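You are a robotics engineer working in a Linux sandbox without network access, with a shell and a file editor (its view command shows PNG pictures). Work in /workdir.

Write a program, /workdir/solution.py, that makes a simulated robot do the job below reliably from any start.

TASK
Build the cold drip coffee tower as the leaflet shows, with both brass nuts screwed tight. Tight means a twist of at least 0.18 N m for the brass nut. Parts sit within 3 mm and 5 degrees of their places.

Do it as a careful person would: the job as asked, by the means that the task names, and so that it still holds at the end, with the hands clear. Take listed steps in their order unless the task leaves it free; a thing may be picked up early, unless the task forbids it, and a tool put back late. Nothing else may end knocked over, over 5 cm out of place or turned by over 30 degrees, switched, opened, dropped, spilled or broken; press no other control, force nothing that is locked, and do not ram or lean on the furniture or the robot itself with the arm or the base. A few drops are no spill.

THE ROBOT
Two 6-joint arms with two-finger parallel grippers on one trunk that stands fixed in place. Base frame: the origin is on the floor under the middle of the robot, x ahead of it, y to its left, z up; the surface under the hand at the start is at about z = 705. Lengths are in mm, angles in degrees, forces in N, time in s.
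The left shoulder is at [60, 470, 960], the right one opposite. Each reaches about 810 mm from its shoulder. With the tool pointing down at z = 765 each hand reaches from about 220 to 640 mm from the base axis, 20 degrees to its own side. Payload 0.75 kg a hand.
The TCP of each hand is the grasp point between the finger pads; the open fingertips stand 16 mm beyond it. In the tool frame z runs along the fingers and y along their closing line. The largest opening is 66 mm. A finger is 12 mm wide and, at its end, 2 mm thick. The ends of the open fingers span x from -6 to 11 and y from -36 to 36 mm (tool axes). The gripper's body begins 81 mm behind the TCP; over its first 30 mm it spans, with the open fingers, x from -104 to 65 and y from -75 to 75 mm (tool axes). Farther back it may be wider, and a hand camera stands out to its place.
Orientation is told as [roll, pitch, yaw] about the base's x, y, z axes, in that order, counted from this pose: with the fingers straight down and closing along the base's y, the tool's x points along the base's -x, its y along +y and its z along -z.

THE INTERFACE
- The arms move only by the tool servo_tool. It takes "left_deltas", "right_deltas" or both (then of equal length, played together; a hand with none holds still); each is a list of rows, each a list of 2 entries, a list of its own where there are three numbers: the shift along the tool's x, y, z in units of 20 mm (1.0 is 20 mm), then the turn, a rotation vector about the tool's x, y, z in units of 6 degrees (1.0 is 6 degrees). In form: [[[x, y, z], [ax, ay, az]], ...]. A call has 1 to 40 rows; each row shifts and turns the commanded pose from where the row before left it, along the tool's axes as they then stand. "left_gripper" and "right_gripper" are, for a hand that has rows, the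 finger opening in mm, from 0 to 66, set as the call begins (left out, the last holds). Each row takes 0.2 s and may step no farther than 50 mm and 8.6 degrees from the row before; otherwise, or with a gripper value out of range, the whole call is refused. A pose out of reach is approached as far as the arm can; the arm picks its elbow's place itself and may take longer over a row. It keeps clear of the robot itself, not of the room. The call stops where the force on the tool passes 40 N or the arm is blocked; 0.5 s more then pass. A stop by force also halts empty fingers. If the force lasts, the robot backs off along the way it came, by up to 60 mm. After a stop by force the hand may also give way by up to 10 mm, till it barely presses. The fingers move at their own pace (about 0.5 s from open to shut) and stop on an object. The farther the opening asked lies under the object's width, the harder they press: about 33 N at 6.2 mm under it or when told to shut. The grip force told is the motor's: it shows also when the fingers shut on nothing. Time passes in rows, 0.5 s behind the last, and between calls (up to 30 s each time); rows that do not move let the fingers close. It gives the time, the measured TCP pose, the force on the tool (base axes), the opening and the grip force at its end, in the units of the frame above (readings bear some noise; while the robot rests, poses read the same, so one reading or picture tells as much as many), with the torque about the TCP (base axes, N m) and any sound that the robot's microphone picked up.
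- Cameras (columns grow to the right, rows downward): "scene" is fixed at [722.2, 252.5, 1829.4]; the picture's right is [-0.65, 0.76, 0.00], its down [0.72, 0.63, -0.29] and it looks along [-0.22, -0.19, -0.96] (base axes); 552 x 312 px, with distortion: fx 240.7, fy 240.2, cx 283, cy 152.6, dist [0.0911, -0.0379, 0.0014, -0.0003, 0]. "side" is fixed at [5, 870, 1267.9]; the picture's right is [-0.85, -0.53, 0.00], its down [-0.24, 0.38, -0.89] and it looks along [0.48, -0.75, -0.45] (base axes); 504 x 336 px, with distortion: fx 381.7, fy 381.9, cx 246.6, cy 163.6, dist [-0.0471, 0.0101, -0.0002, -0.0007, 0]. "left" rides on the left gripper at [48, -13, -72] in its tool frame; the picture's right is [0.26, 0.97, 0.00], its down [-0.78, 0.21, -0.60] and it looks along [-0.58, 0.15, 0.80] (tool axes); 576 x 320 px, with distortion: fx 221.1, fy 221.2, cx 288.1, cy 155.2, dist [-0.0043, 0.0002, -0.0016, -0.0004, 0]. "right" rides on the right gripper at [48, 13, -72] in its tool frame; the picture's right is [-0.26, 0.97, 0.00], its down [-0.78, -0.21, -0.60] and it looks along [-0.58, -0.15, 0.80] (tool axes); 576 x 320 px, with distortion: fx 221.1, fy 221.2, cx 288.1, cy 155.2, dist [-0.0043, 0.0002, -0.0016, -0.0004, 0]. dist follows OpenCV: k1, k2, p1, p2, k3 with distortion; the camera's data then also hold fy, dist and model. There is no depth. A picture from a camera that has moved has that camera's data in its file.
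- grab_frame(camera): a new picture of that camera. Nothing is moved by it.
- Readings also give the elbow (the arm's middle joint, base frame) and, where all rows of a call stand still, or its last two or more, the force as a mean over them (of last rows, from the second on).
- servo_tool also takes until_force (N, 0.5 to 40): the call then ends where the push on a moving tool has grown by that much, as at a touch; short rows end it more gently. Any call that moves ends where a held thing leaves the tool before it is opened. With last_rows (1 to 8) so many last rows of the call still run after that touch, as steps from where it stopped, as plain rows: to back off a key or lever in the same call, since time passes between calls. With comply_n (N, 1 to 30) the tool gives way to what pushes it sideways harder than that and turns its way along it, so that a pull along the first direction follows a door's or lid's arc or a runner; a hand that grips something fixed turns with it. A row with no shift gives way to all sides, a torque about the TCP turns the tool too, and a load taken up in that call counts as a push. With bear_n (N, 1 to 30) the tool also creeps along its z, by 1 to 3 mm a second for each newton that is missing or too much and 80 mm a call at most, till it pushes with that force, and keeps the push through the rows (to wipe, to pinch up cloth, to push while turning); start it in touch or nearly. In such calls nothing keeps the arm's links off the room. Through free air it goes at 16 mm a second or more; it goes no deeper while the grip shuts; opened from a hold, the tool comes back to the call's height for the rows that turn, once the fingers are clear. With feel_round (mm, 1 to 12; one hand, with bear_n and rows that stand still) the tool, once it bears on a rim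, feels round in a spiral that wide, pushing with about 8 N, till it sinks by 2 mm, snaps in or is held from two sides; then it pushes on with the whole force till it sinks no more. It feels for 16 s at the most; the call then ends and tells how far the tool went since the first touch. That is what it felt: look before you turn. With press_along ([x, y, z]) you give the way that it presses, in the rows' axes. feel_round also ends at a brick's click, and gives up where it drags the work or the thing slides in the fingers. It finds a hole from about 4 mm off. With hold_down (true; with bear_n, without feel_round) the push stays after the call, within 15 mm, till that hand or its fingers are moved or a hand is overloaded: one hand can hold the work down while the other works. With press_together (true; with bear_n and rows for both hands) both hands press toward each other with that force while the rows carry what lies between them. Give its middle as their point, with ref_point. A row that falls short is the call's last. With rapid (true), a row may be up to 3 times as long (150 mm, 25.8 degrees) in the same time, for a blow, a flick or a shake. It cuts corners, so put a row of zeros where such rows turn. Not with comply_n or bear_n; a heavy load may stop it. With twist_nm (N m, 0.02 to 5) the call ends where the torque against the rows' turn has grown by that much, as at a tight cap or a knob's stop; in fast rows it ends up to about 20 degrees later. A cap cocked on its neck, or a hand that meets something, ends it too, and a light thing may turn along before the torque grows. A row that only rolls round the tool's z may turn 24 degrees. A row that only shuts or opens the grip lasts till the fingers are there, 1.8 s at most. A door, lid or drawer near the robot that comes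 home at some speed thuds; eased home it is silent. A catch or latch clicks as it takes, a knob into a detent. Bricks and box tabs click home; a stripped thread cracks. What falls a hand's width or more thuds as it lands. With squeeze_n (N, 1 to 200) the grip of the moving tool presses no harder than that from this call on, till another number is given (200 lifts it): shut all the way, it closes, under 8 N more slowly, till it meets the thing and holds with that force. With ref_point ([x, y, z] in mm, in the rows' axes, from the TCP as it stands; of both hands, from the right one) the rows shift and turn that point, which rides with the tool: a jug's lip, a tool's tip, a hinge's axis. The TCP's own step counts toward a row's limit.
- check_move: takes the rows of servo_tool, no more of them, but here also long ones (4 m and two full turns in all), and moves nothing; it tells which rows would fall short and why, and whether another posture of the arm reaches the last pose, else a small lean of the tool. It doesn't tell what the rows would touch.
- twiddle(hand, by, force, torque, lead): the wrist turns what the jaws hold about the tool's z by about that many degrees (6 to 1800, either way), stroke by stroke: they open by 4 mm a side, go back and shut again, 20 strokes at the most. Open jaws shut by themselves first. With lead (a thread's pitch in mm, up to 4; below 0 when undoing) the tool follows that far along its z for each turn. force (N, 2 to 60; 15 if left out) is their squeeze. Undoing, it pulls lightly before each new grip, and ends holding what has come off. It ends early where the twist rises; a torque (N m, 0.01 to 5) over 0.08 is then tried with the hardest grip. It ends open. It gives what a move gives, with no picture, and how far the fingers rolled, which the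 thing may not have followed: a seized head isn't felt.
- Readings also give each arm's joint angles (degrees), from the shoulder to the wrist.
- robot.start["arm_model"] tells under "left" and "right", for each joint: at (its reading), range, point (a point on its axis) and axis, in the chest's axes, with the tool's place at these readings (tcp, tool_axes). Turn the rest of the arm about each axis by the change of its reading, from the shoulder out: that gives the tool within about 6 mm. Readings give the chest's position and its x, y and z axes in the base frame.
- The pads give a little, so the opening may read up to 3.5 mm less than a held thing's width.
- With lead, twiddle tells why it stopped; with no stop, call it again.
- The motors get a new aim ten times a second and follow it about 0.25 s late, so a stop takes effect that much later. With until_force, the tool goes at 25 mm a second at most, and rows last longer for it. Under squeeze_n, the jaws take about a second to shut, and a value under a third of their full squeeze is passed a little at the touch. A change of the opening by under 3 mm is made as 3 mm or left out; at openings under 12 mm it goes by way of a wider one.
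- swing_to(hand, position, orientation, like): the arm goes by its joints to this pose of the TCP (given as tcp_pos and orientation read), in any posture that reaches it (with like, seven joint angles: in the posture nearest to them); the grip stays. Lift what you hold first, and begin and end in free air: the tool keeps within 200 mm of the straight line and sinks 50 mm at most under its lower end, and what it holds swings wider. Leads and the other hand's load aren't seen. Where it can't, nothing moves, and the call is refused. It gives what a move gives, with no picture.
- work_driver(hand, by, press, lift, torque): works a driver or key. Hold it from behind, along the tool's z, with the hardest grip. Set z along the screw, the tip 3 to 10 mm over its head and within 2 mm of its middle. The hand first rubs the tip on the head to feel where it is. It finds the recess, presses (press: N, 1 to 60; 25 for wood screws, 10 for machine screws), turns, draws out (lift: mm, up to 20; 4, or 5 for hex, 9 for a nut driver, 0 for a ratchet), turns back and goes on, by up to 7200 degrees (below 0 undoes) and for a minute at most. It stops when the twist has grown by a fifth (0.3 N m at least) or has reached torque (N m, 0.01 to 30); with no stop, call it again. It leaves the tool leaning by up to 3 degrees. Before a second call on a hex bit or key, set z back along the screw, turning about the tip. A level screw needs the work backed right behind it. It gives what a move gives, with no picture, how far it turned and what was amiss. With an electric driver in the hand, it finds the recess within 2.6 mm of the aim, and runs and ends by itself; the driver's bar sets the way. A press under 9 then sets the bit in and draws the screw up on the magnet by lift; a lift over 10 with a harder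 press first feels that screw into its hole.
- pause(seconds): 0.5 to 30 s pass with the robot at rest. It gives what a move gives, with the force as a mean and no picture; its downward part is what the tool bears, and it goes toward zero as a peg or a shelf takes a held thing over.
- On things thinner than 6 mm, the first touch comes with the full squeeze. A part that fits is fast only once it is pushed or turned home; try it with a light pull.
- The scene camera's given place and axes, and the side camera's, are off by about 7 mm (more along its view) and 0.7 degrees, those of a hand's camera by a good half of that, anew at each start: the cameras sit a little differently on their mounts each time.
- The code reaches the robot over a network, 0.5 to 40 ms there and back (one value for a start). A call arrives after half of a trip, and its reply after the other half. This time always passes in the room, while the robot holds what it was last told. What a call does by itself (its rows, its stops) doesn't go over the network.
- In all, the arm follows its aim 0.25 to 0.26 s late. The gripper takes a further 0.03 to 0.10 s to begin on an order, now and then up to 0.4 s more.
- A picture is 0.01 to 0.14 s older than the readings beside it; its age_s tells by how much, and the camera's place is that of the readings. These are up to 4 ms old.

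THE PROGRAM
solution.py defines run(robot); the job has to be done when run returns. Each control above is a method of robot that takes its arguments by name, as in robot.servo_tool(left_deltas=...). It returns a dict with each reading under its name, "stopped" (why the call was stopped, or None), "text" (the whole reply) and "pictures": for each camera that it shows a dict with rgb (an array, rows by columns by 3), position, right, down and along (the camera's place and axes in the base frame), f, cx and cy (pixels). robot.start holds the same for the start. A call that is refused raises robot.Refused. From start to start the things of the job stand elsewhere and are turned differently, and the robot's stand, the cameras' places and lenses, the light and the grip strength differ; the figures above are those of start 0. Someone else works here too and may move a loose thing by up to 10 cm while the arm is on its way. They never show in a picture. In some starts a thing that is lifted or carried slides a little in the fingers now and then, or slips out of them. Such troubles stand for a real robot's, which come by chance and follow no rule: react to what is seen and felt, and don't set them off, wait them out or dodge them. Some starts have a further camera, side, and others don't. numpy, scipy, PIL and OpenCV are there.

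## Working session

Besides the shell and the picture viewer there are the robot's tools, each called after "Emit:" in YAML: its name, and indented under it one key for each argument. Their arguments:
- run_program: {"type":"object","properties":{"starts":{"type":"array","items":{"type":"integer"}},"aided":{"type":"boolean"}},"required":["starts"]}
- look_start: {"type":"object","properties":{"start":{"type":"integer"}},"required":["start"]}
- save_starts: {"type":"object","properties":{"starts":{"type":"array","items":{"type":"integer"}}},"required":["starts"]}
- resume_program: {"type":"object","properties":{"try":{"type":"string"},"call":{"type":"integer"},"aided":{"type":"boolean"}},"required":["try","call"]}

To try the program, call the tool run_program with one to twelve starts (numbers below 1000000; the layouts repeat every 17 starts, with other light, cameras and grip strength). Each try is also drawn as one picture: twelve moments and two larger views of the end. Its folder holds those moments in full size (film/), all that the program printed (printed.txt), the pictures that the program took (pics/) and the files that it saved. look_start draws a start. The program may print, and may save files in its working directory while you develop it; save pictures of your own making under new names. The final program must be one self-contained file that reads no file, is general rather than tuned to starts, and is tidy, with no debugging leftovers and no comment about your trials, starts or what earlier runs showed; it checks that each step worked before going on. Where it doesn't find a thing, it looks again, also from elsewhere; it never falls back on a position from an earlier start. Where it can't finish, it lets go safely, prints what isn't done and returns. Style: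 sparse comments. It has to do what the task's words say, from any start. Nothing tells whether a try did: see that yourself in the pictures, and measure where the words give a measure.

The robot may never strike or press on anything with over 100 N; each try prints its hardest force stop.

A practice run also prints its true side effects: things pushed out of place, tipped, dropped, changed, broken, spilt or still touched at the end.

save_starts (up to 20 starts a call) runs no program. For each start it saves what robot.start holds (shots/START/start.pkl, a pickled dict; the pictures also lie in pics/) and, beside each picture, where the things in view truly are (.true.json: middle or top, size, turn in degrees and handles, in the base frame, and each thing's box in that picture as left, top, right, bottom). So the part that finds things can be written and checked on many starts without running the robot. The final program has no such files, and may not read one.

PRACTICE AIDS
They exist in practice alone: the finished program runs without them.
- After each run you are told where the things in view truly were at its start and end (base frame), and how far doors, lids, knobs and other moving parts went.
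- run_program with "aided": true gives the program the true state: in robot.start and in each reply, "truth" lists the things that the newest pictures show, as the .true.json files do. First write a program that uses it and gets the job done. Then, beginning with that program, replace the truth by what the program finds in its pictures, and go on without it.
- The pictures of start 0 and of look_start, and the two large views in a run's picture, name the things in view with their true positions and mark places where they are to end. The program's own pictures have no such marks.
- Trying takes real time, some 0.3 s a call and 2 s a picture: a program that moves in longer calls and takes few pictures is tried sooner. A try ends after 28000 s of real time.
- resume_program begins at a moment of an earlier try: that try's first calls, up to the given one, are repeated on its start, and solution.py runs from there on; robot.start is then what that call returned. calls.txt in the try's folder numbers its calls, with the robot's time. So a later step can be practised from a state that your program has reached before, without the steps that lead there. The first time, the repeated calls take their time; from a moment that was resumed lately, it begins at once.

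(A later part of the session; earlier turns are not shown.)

View /workdir/v/a.png

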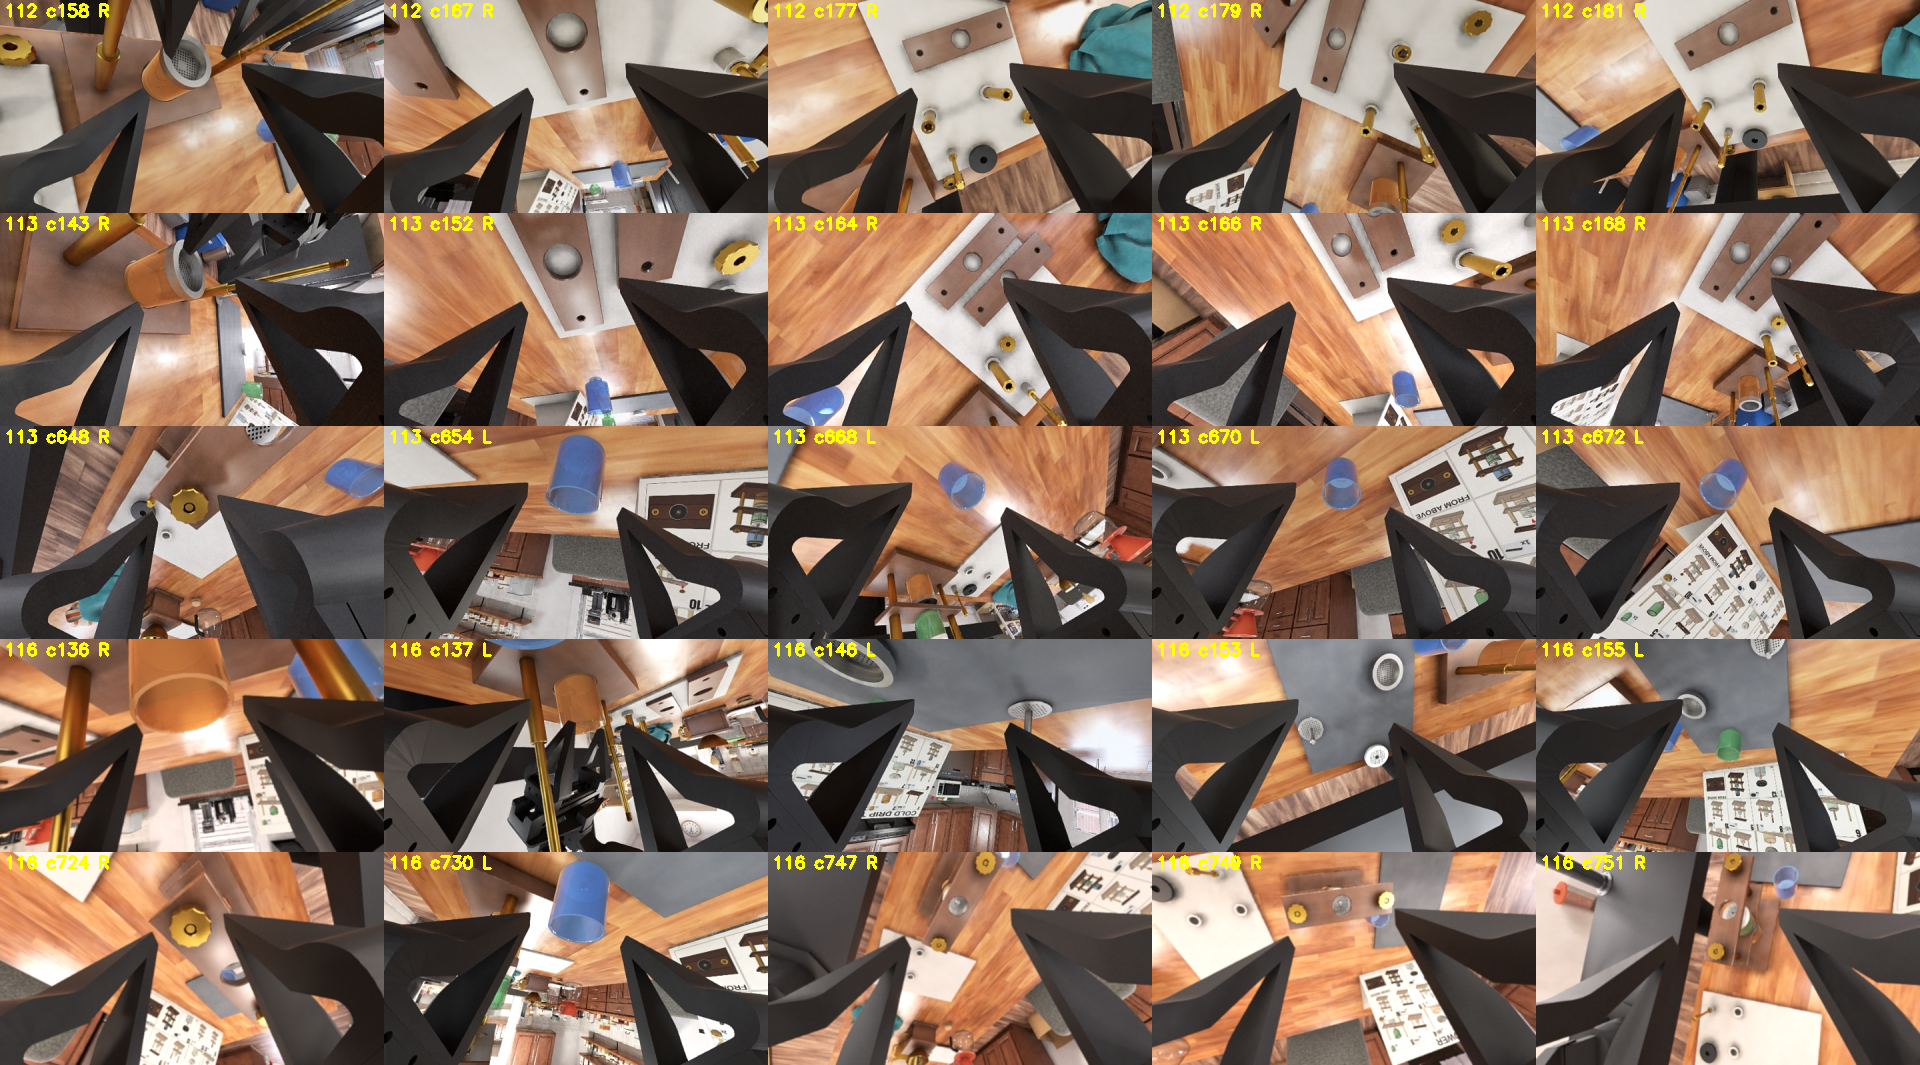

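View /workdir/v/b.png

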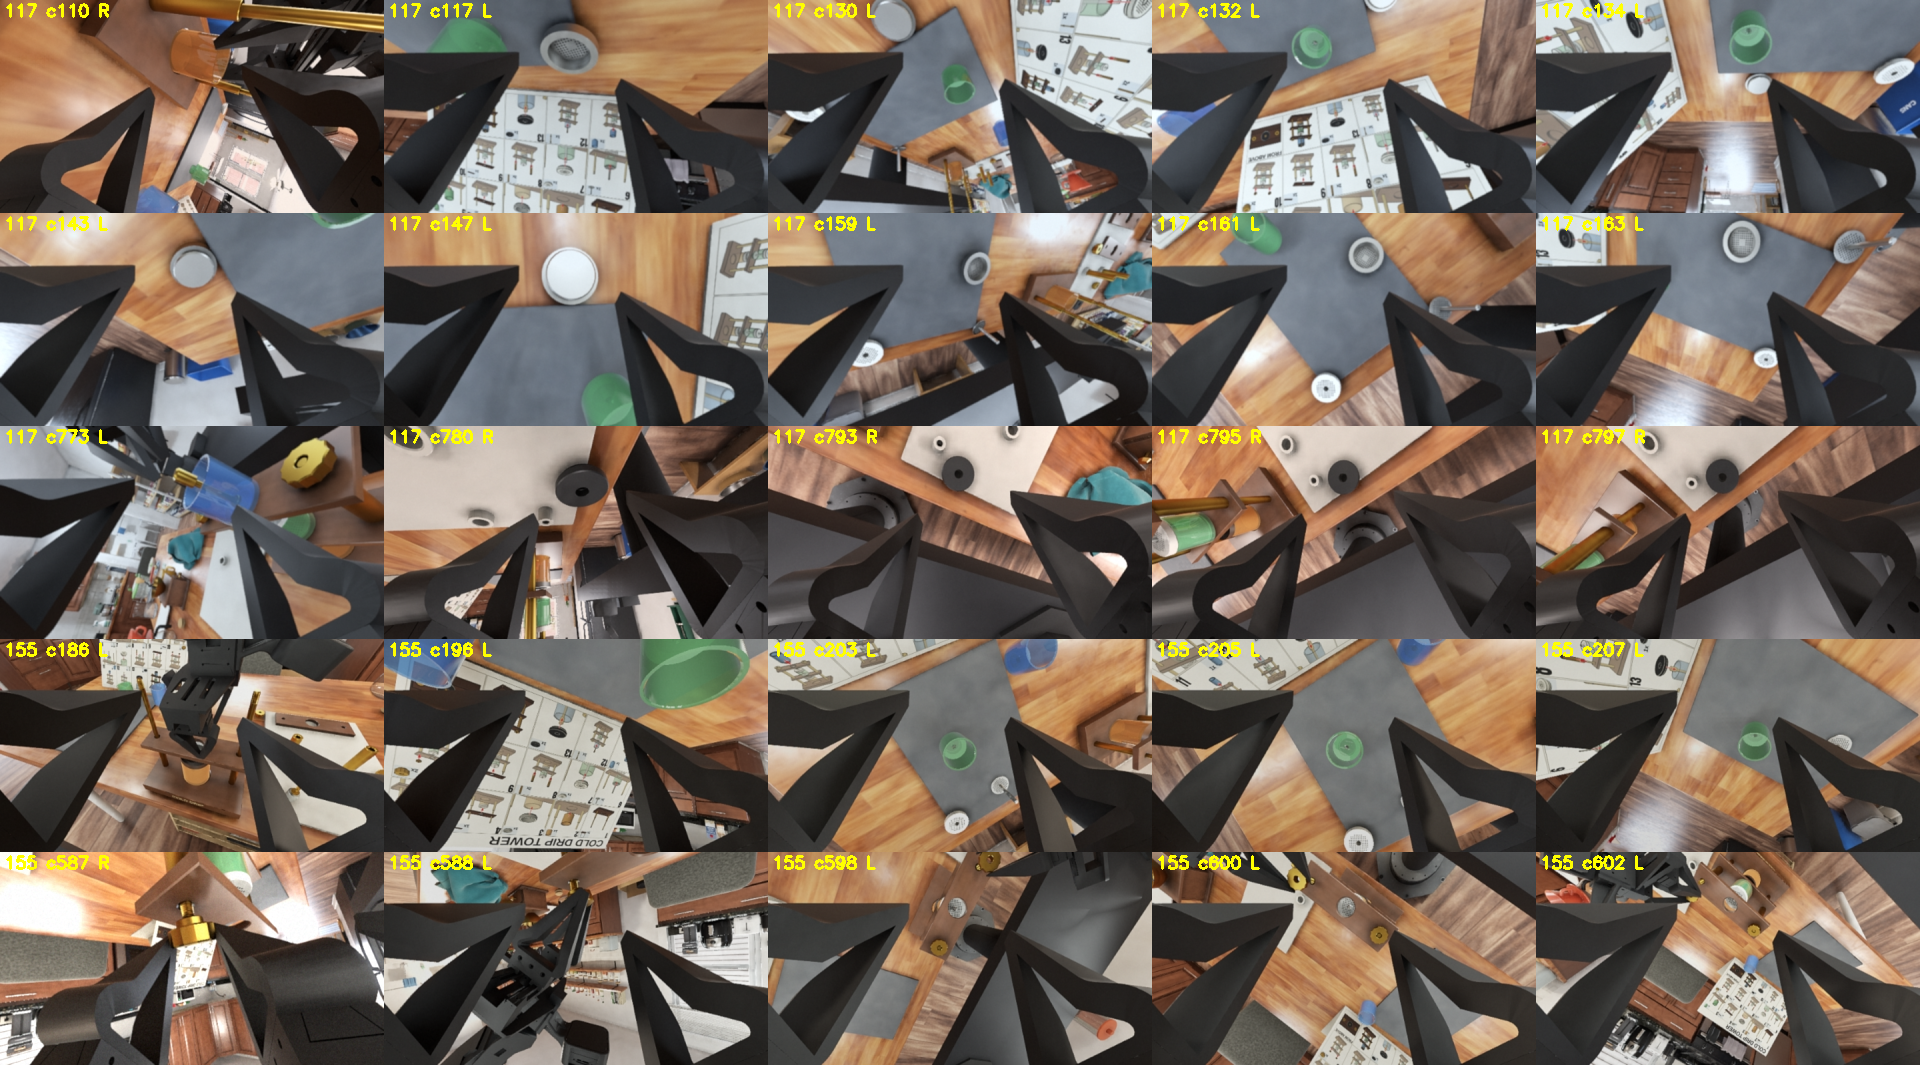

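View /workdir/v/c.png

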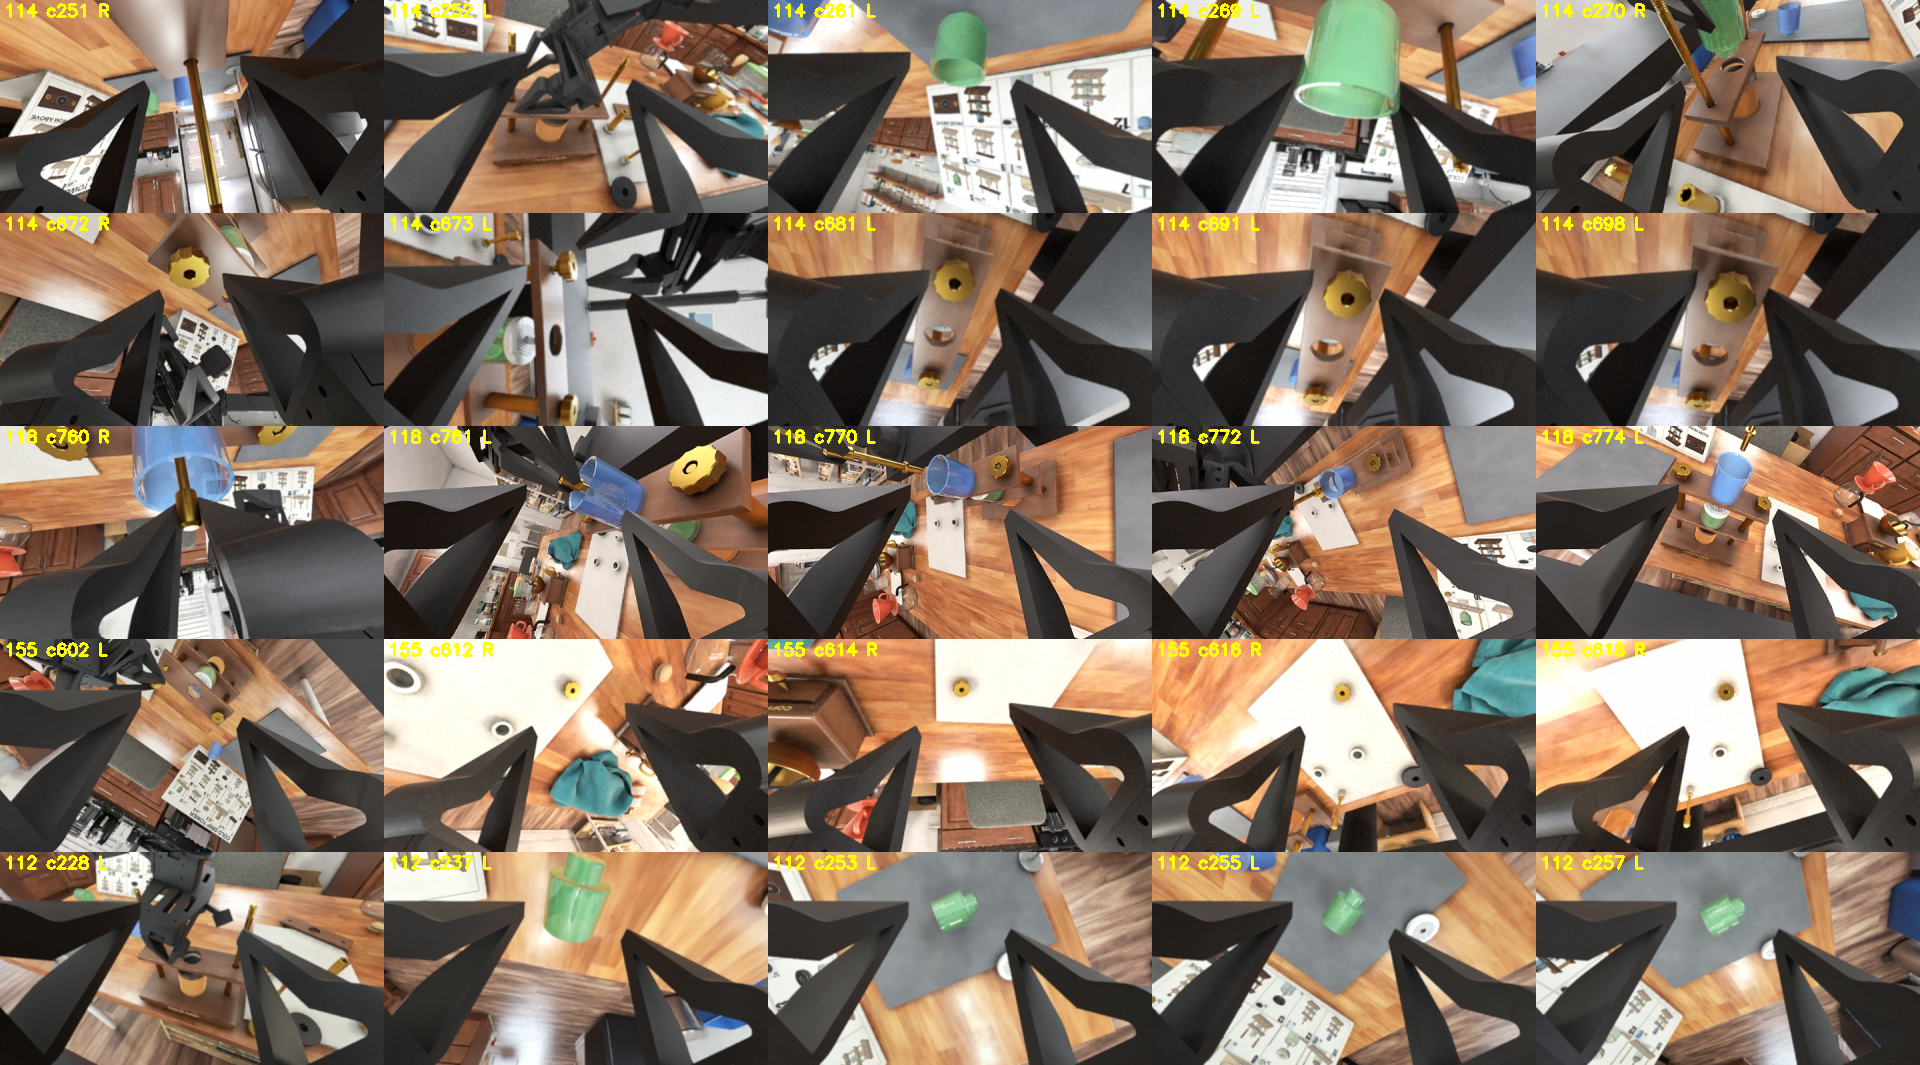

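```bash
cd /workdir && for p in "112 164 176" "113 150 164" "113 652 668" "116 728 747" "117 112 128" "117 146 160" "117 776 790" "155 186 200" "155 580 614" "114 246 258" "114 666 680" "118 750 765"; do set -- $p; echo "== $1"; sed -n "$2,$3p" runs/041_start$1/calls.txt | awk '{printf "%s:%s:%s  ", $1,$2,substr($4,1,5)} END{print ""}'; done; grep -n "def " solution.py | wc -l; grep -n -i "slip\|Lost\|class .*Exception\|class .*Error" solution.py | head -60
```

```text
== 112
164:349.7:servo  165:354.4:servo  166:355.2:servo  167:355.2:grab_  168:356.9:servo  169:358.3:servo  170:359.4:servo  171:360.1:swing  172:360.9:swing  173:362.0:servo  174:363.5:servo  175:364.2:servo  176:368.2:servo  
== 113
150:332.6:servo  151:333.4:servo  152:333.4:grab_  153:334.4:servo  154:335.7:servo  155:337.1:servo  156:338.4:servo  157:339.6:servo  158:340.3:swing  159:341.1:swing  160:342.3:servo  161:343.8:servo  162:344.6:servo  163:348.0:servo  164:348.0:grab_  
== 113
652:1156.4:servo  653:1157.2:servo  654:1157.2:grab_  655:1158.4:servo  656:1159.8:servo  657:1161.1:servo  658:1162.5:servo  659:1165.4:servo  660:1168.2:servo  661:1168.9:swing  662:1169.7:swing  663:1171.0:servo  664:1172.6:servo  665:1173.3:swing  666:1175.3:servo  667:1180.4:servo  668:1180.4:grab_  
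== 116
728:1250.5:servo  729:1251.2:servo  730:1251.2:grab_  731:1252.2:servo  732:1253.5:servo  733:1254.8:servo  734:1256.1:servo  735:1258.7:servo  736:1260.6:servo  737:1263.3:servo  738:1264.0:swing  739:1264.7:swing  740:1266.0:servo  741:1267.6:servo  742:1268.3:swing  743:1273.2:servo  744:1273.9:swing  745:1274.8:servo  746:1279.7:servo  747:1279.7:grab_  
== 117
112:239.4:servo  113:240.1:swing  114:241.7:servo  115:251.1:servo  116:251.8:servo  117:251.8:grab_  118:253.5:servo  119:254.8:servo  120:257.4:servo  121:259.3:servo  122:264.5:servo  123:265.3:swing  124:266.0:swing  125:267.3:servo  126:268.8:servo  127:269.5:swing  128:270.6:servo  
== 117
146:324.6:servo  147:324.6:grab_  148:326.3:servo  149:327.7:servo  150:330.4:servo  151:332.3:servo  152:340.7:servo  153:342.0:servo  154:343.3:servo  155:344.4:servo  156:346.5:servo  157:347.2:servo  158:352.6:servo  159:352.6:grab_  160:355.4:servo  
== 117
776:1354.9:swing  777:1356.9:servo  778:1363.9:servo  779:1364.6:servo  780:1364.6:grab_  781:1366.4:servo  782:1367.7:servo  783:1370.4:servo  784:1372.3:servo  785:1374.7:servo  786:1375.4:swing  787:1376.2:swing  788:1376.9:swing  789:1378.2:servo  790:1379.7:servo  
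== 155
186:372.3:grab_  187:373.8:servo  188:387.6:servo  189:389.0:servo  190:389.7:swing  191:395.5:servo  192:396.2:swing  193:397.5:servo  194:402.1:servo  195:402.8:servo  196:402.8:grab_  197:403.5:swing  198:404.6:servo  199:406.1:servo  200:406.9:swing  
== 155
580:1001.8:grab_  581:1003.4:servo  582:1003.4:grab_  583:1003.4:grab_  584:1007.8:servo  585:1007.8:grab_  586:1007.8:grab_  587:1008.1:grab_  588:1008.1:grab_  589:1009.7:servo  590:1010.4:swing  591:1011.5:servo  592:1013.0:servo  593:1013.8:swing  594:1015.1:servo  595:1016.2:servo  596:1016.9:servo  597:1024.6:servo  598:1024.6:grab_  599:1028.2:servo  600:1028.2:grab_  601:1030.2:servo  602:1030.2:grab_  603:1040.2:servo  604:1041.5:servo  605:1042.8:servo  606:1044.1:servo  607:1046.2:servo  608:1051.8:servo  609:1052.5:swing  610:1053.4:servo  611:1057.0:servo  612:1057.0:grab_  613:1062.0:servo  614:1062.0:grab_  
== 114
246:482.1:servo  247:482.1:grab_  248:482.2:grab_  249:483.8:servo  250:485.3:servo  251:485.3:grab_  252:485.4:grab_  253:486.8:servo  254:494.8:servo  255:495.5:swing  256:503.5:servo  257:504.2:swing  258:505.5:servo  
== 114
666:1140.8:grab_  667:1142.7:servo  668:1142.7:grab_  669:1142.8:grab_  670:1144.3:servo  671:1145.8:servo  672:1145.8:grab_  673:1145.9:grab_  674:1147.6:servo  675:1152.7:servo  676:1153.5:swing  677:1159.0:servo  678:1159.7:swing  679:1161.3:servo  680:1166.8:servo  
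== 118
750:1278.1:grab_  751:1278.1:grab_  752:1280.4:servo  753:1282.3:servo  754:1282.3:grab_  755:1282.3:grab_  756:1284.1:servo  757:1284.1:grab_  758:1284.2:grab_  759:1285.9:servo  760:1285.9:grab_  761:1286.0:grab_  762:1287.2:swing  763:1288.3:servo  764:1289.8:servo  765:1290.6:swing  
220
22:class Trouble(Exception):
1004:    """The body that best shows a lost part, any way up, resting at about this height; or None."""
1370:        self.lost, self.tried, self.clutter = [], [], None
1773:        self.lost.append(part)
1796:        self.lost.remove(part)
1801:            self.lost.append(part)
1816:        self.lost.append(arm.held)
2117:                self.lost.append(plan.part)
2142:        self.lost.append(part)
2148:                self.laid = self.lost.pop()
2203:                self.lost.append(part)
2216:        while self.lost:
2217:            part, slot, floors = self.lost[-1], self.slot, []
2225:            self.lost = [b for b in self.lost if b is not part]
2285:                self.laid, self.lost = None, [nut]
2299:                slipping = abs(arm.opening - width) > 1 or norm((arm.T - start)[:2, 3]) > 2.5
2300:                if slipping or twist > 0.33 or twists[0] + 0.1 * len(twists) > 0.47:
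```

```bash
cd /workdir && rm -f v/*.png; python - <<'E'
import cv2,glob,numpy as np
d='runs/041_start112/pics/'
F=sorted(glob.glob(d+'000_*.png'))
print(F)
ims=[cv2.resize(cv2.imread(f),(960,540),interpolation=cv2.INTER_CUBIC) for f in F]
while len(ims)<4: ims.append(np.zeros_like(ims[0]))
cv2.imwrite('v/d.png',np.vstack([np.hstack(ims[:2]),np.hstack(ims[2:4])]))
E
python -m py_compile solution.py && echo compiles; grep -n -E "open\(|np\.load|pickle|imwrite|truth" solution.py | head
```

```text
['runs/041_start112/pics/000_left.png', 'runs/041_start112/pics/000_right.png', 'runs/041_start112/pics/000_scene.png', 'runs/041_start112/pics/000_side.png']
compiles
```

View /workdir/v/d.png

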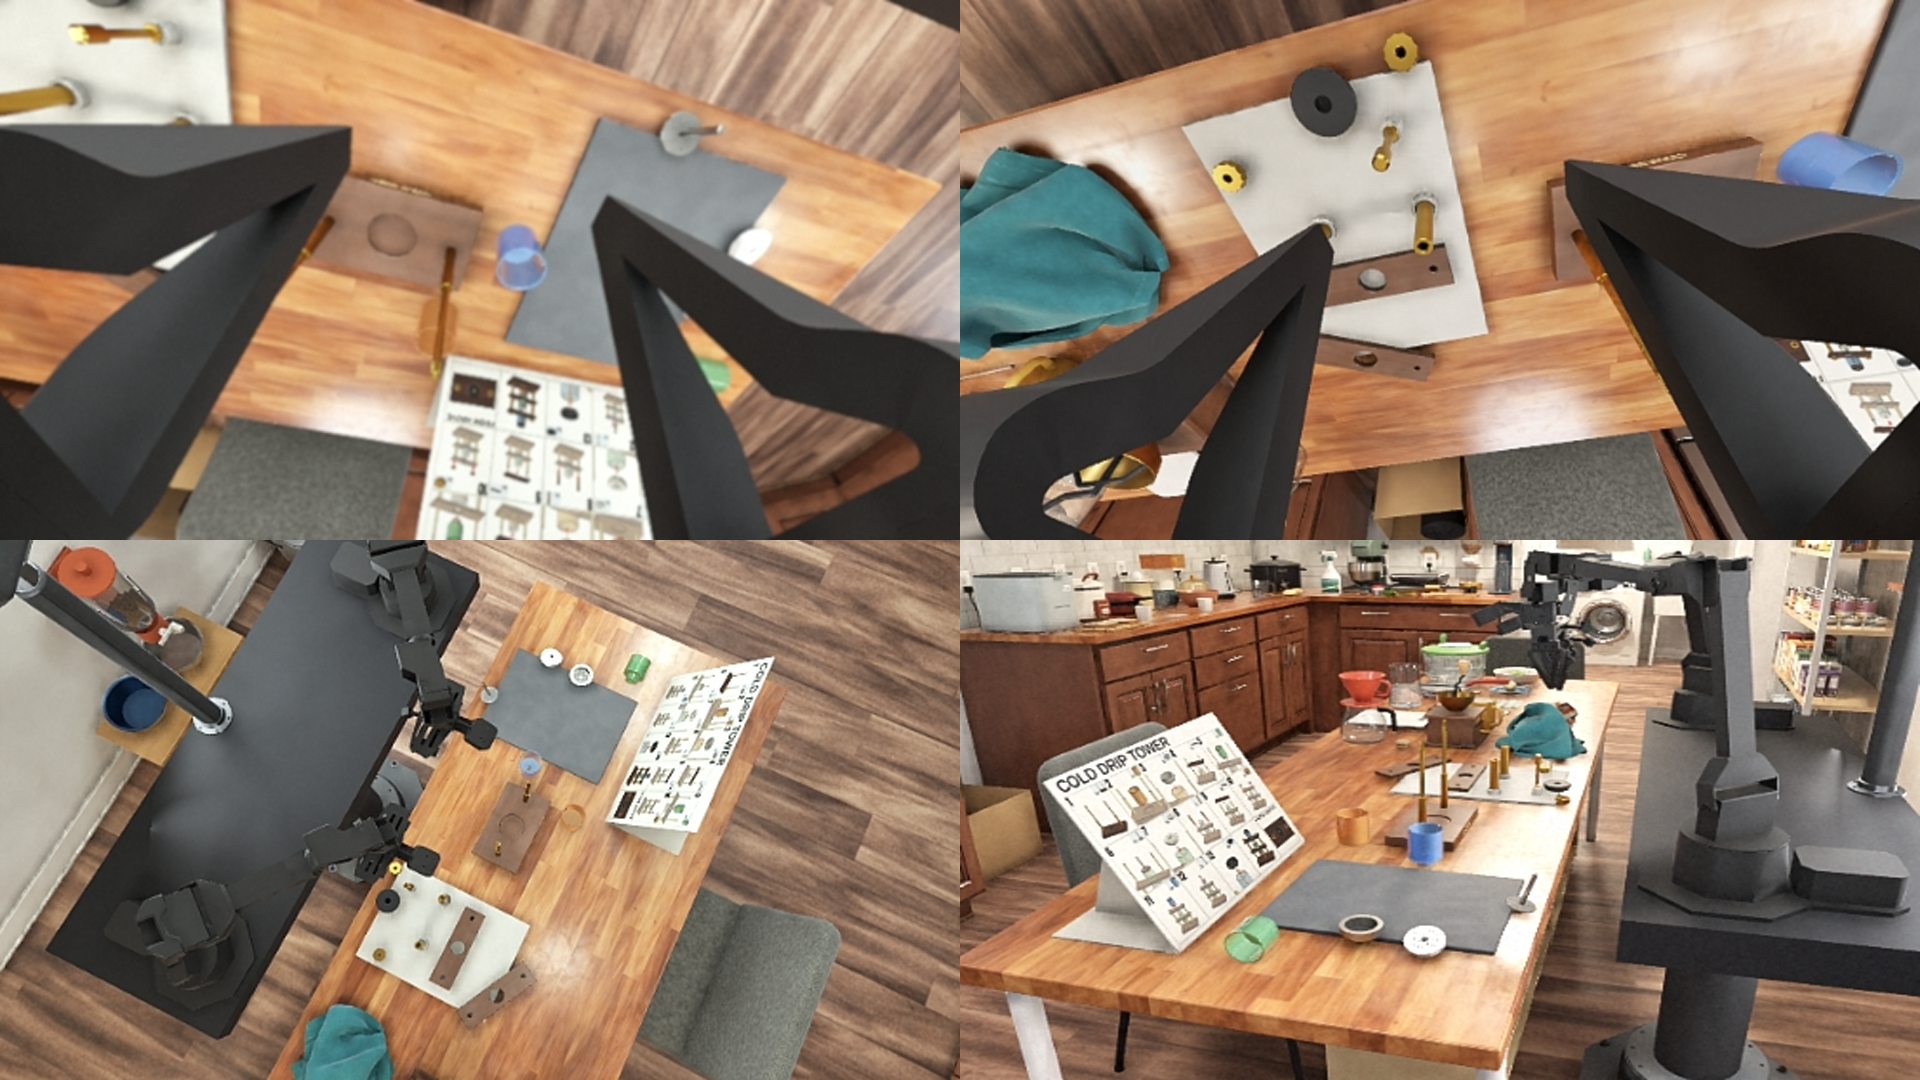

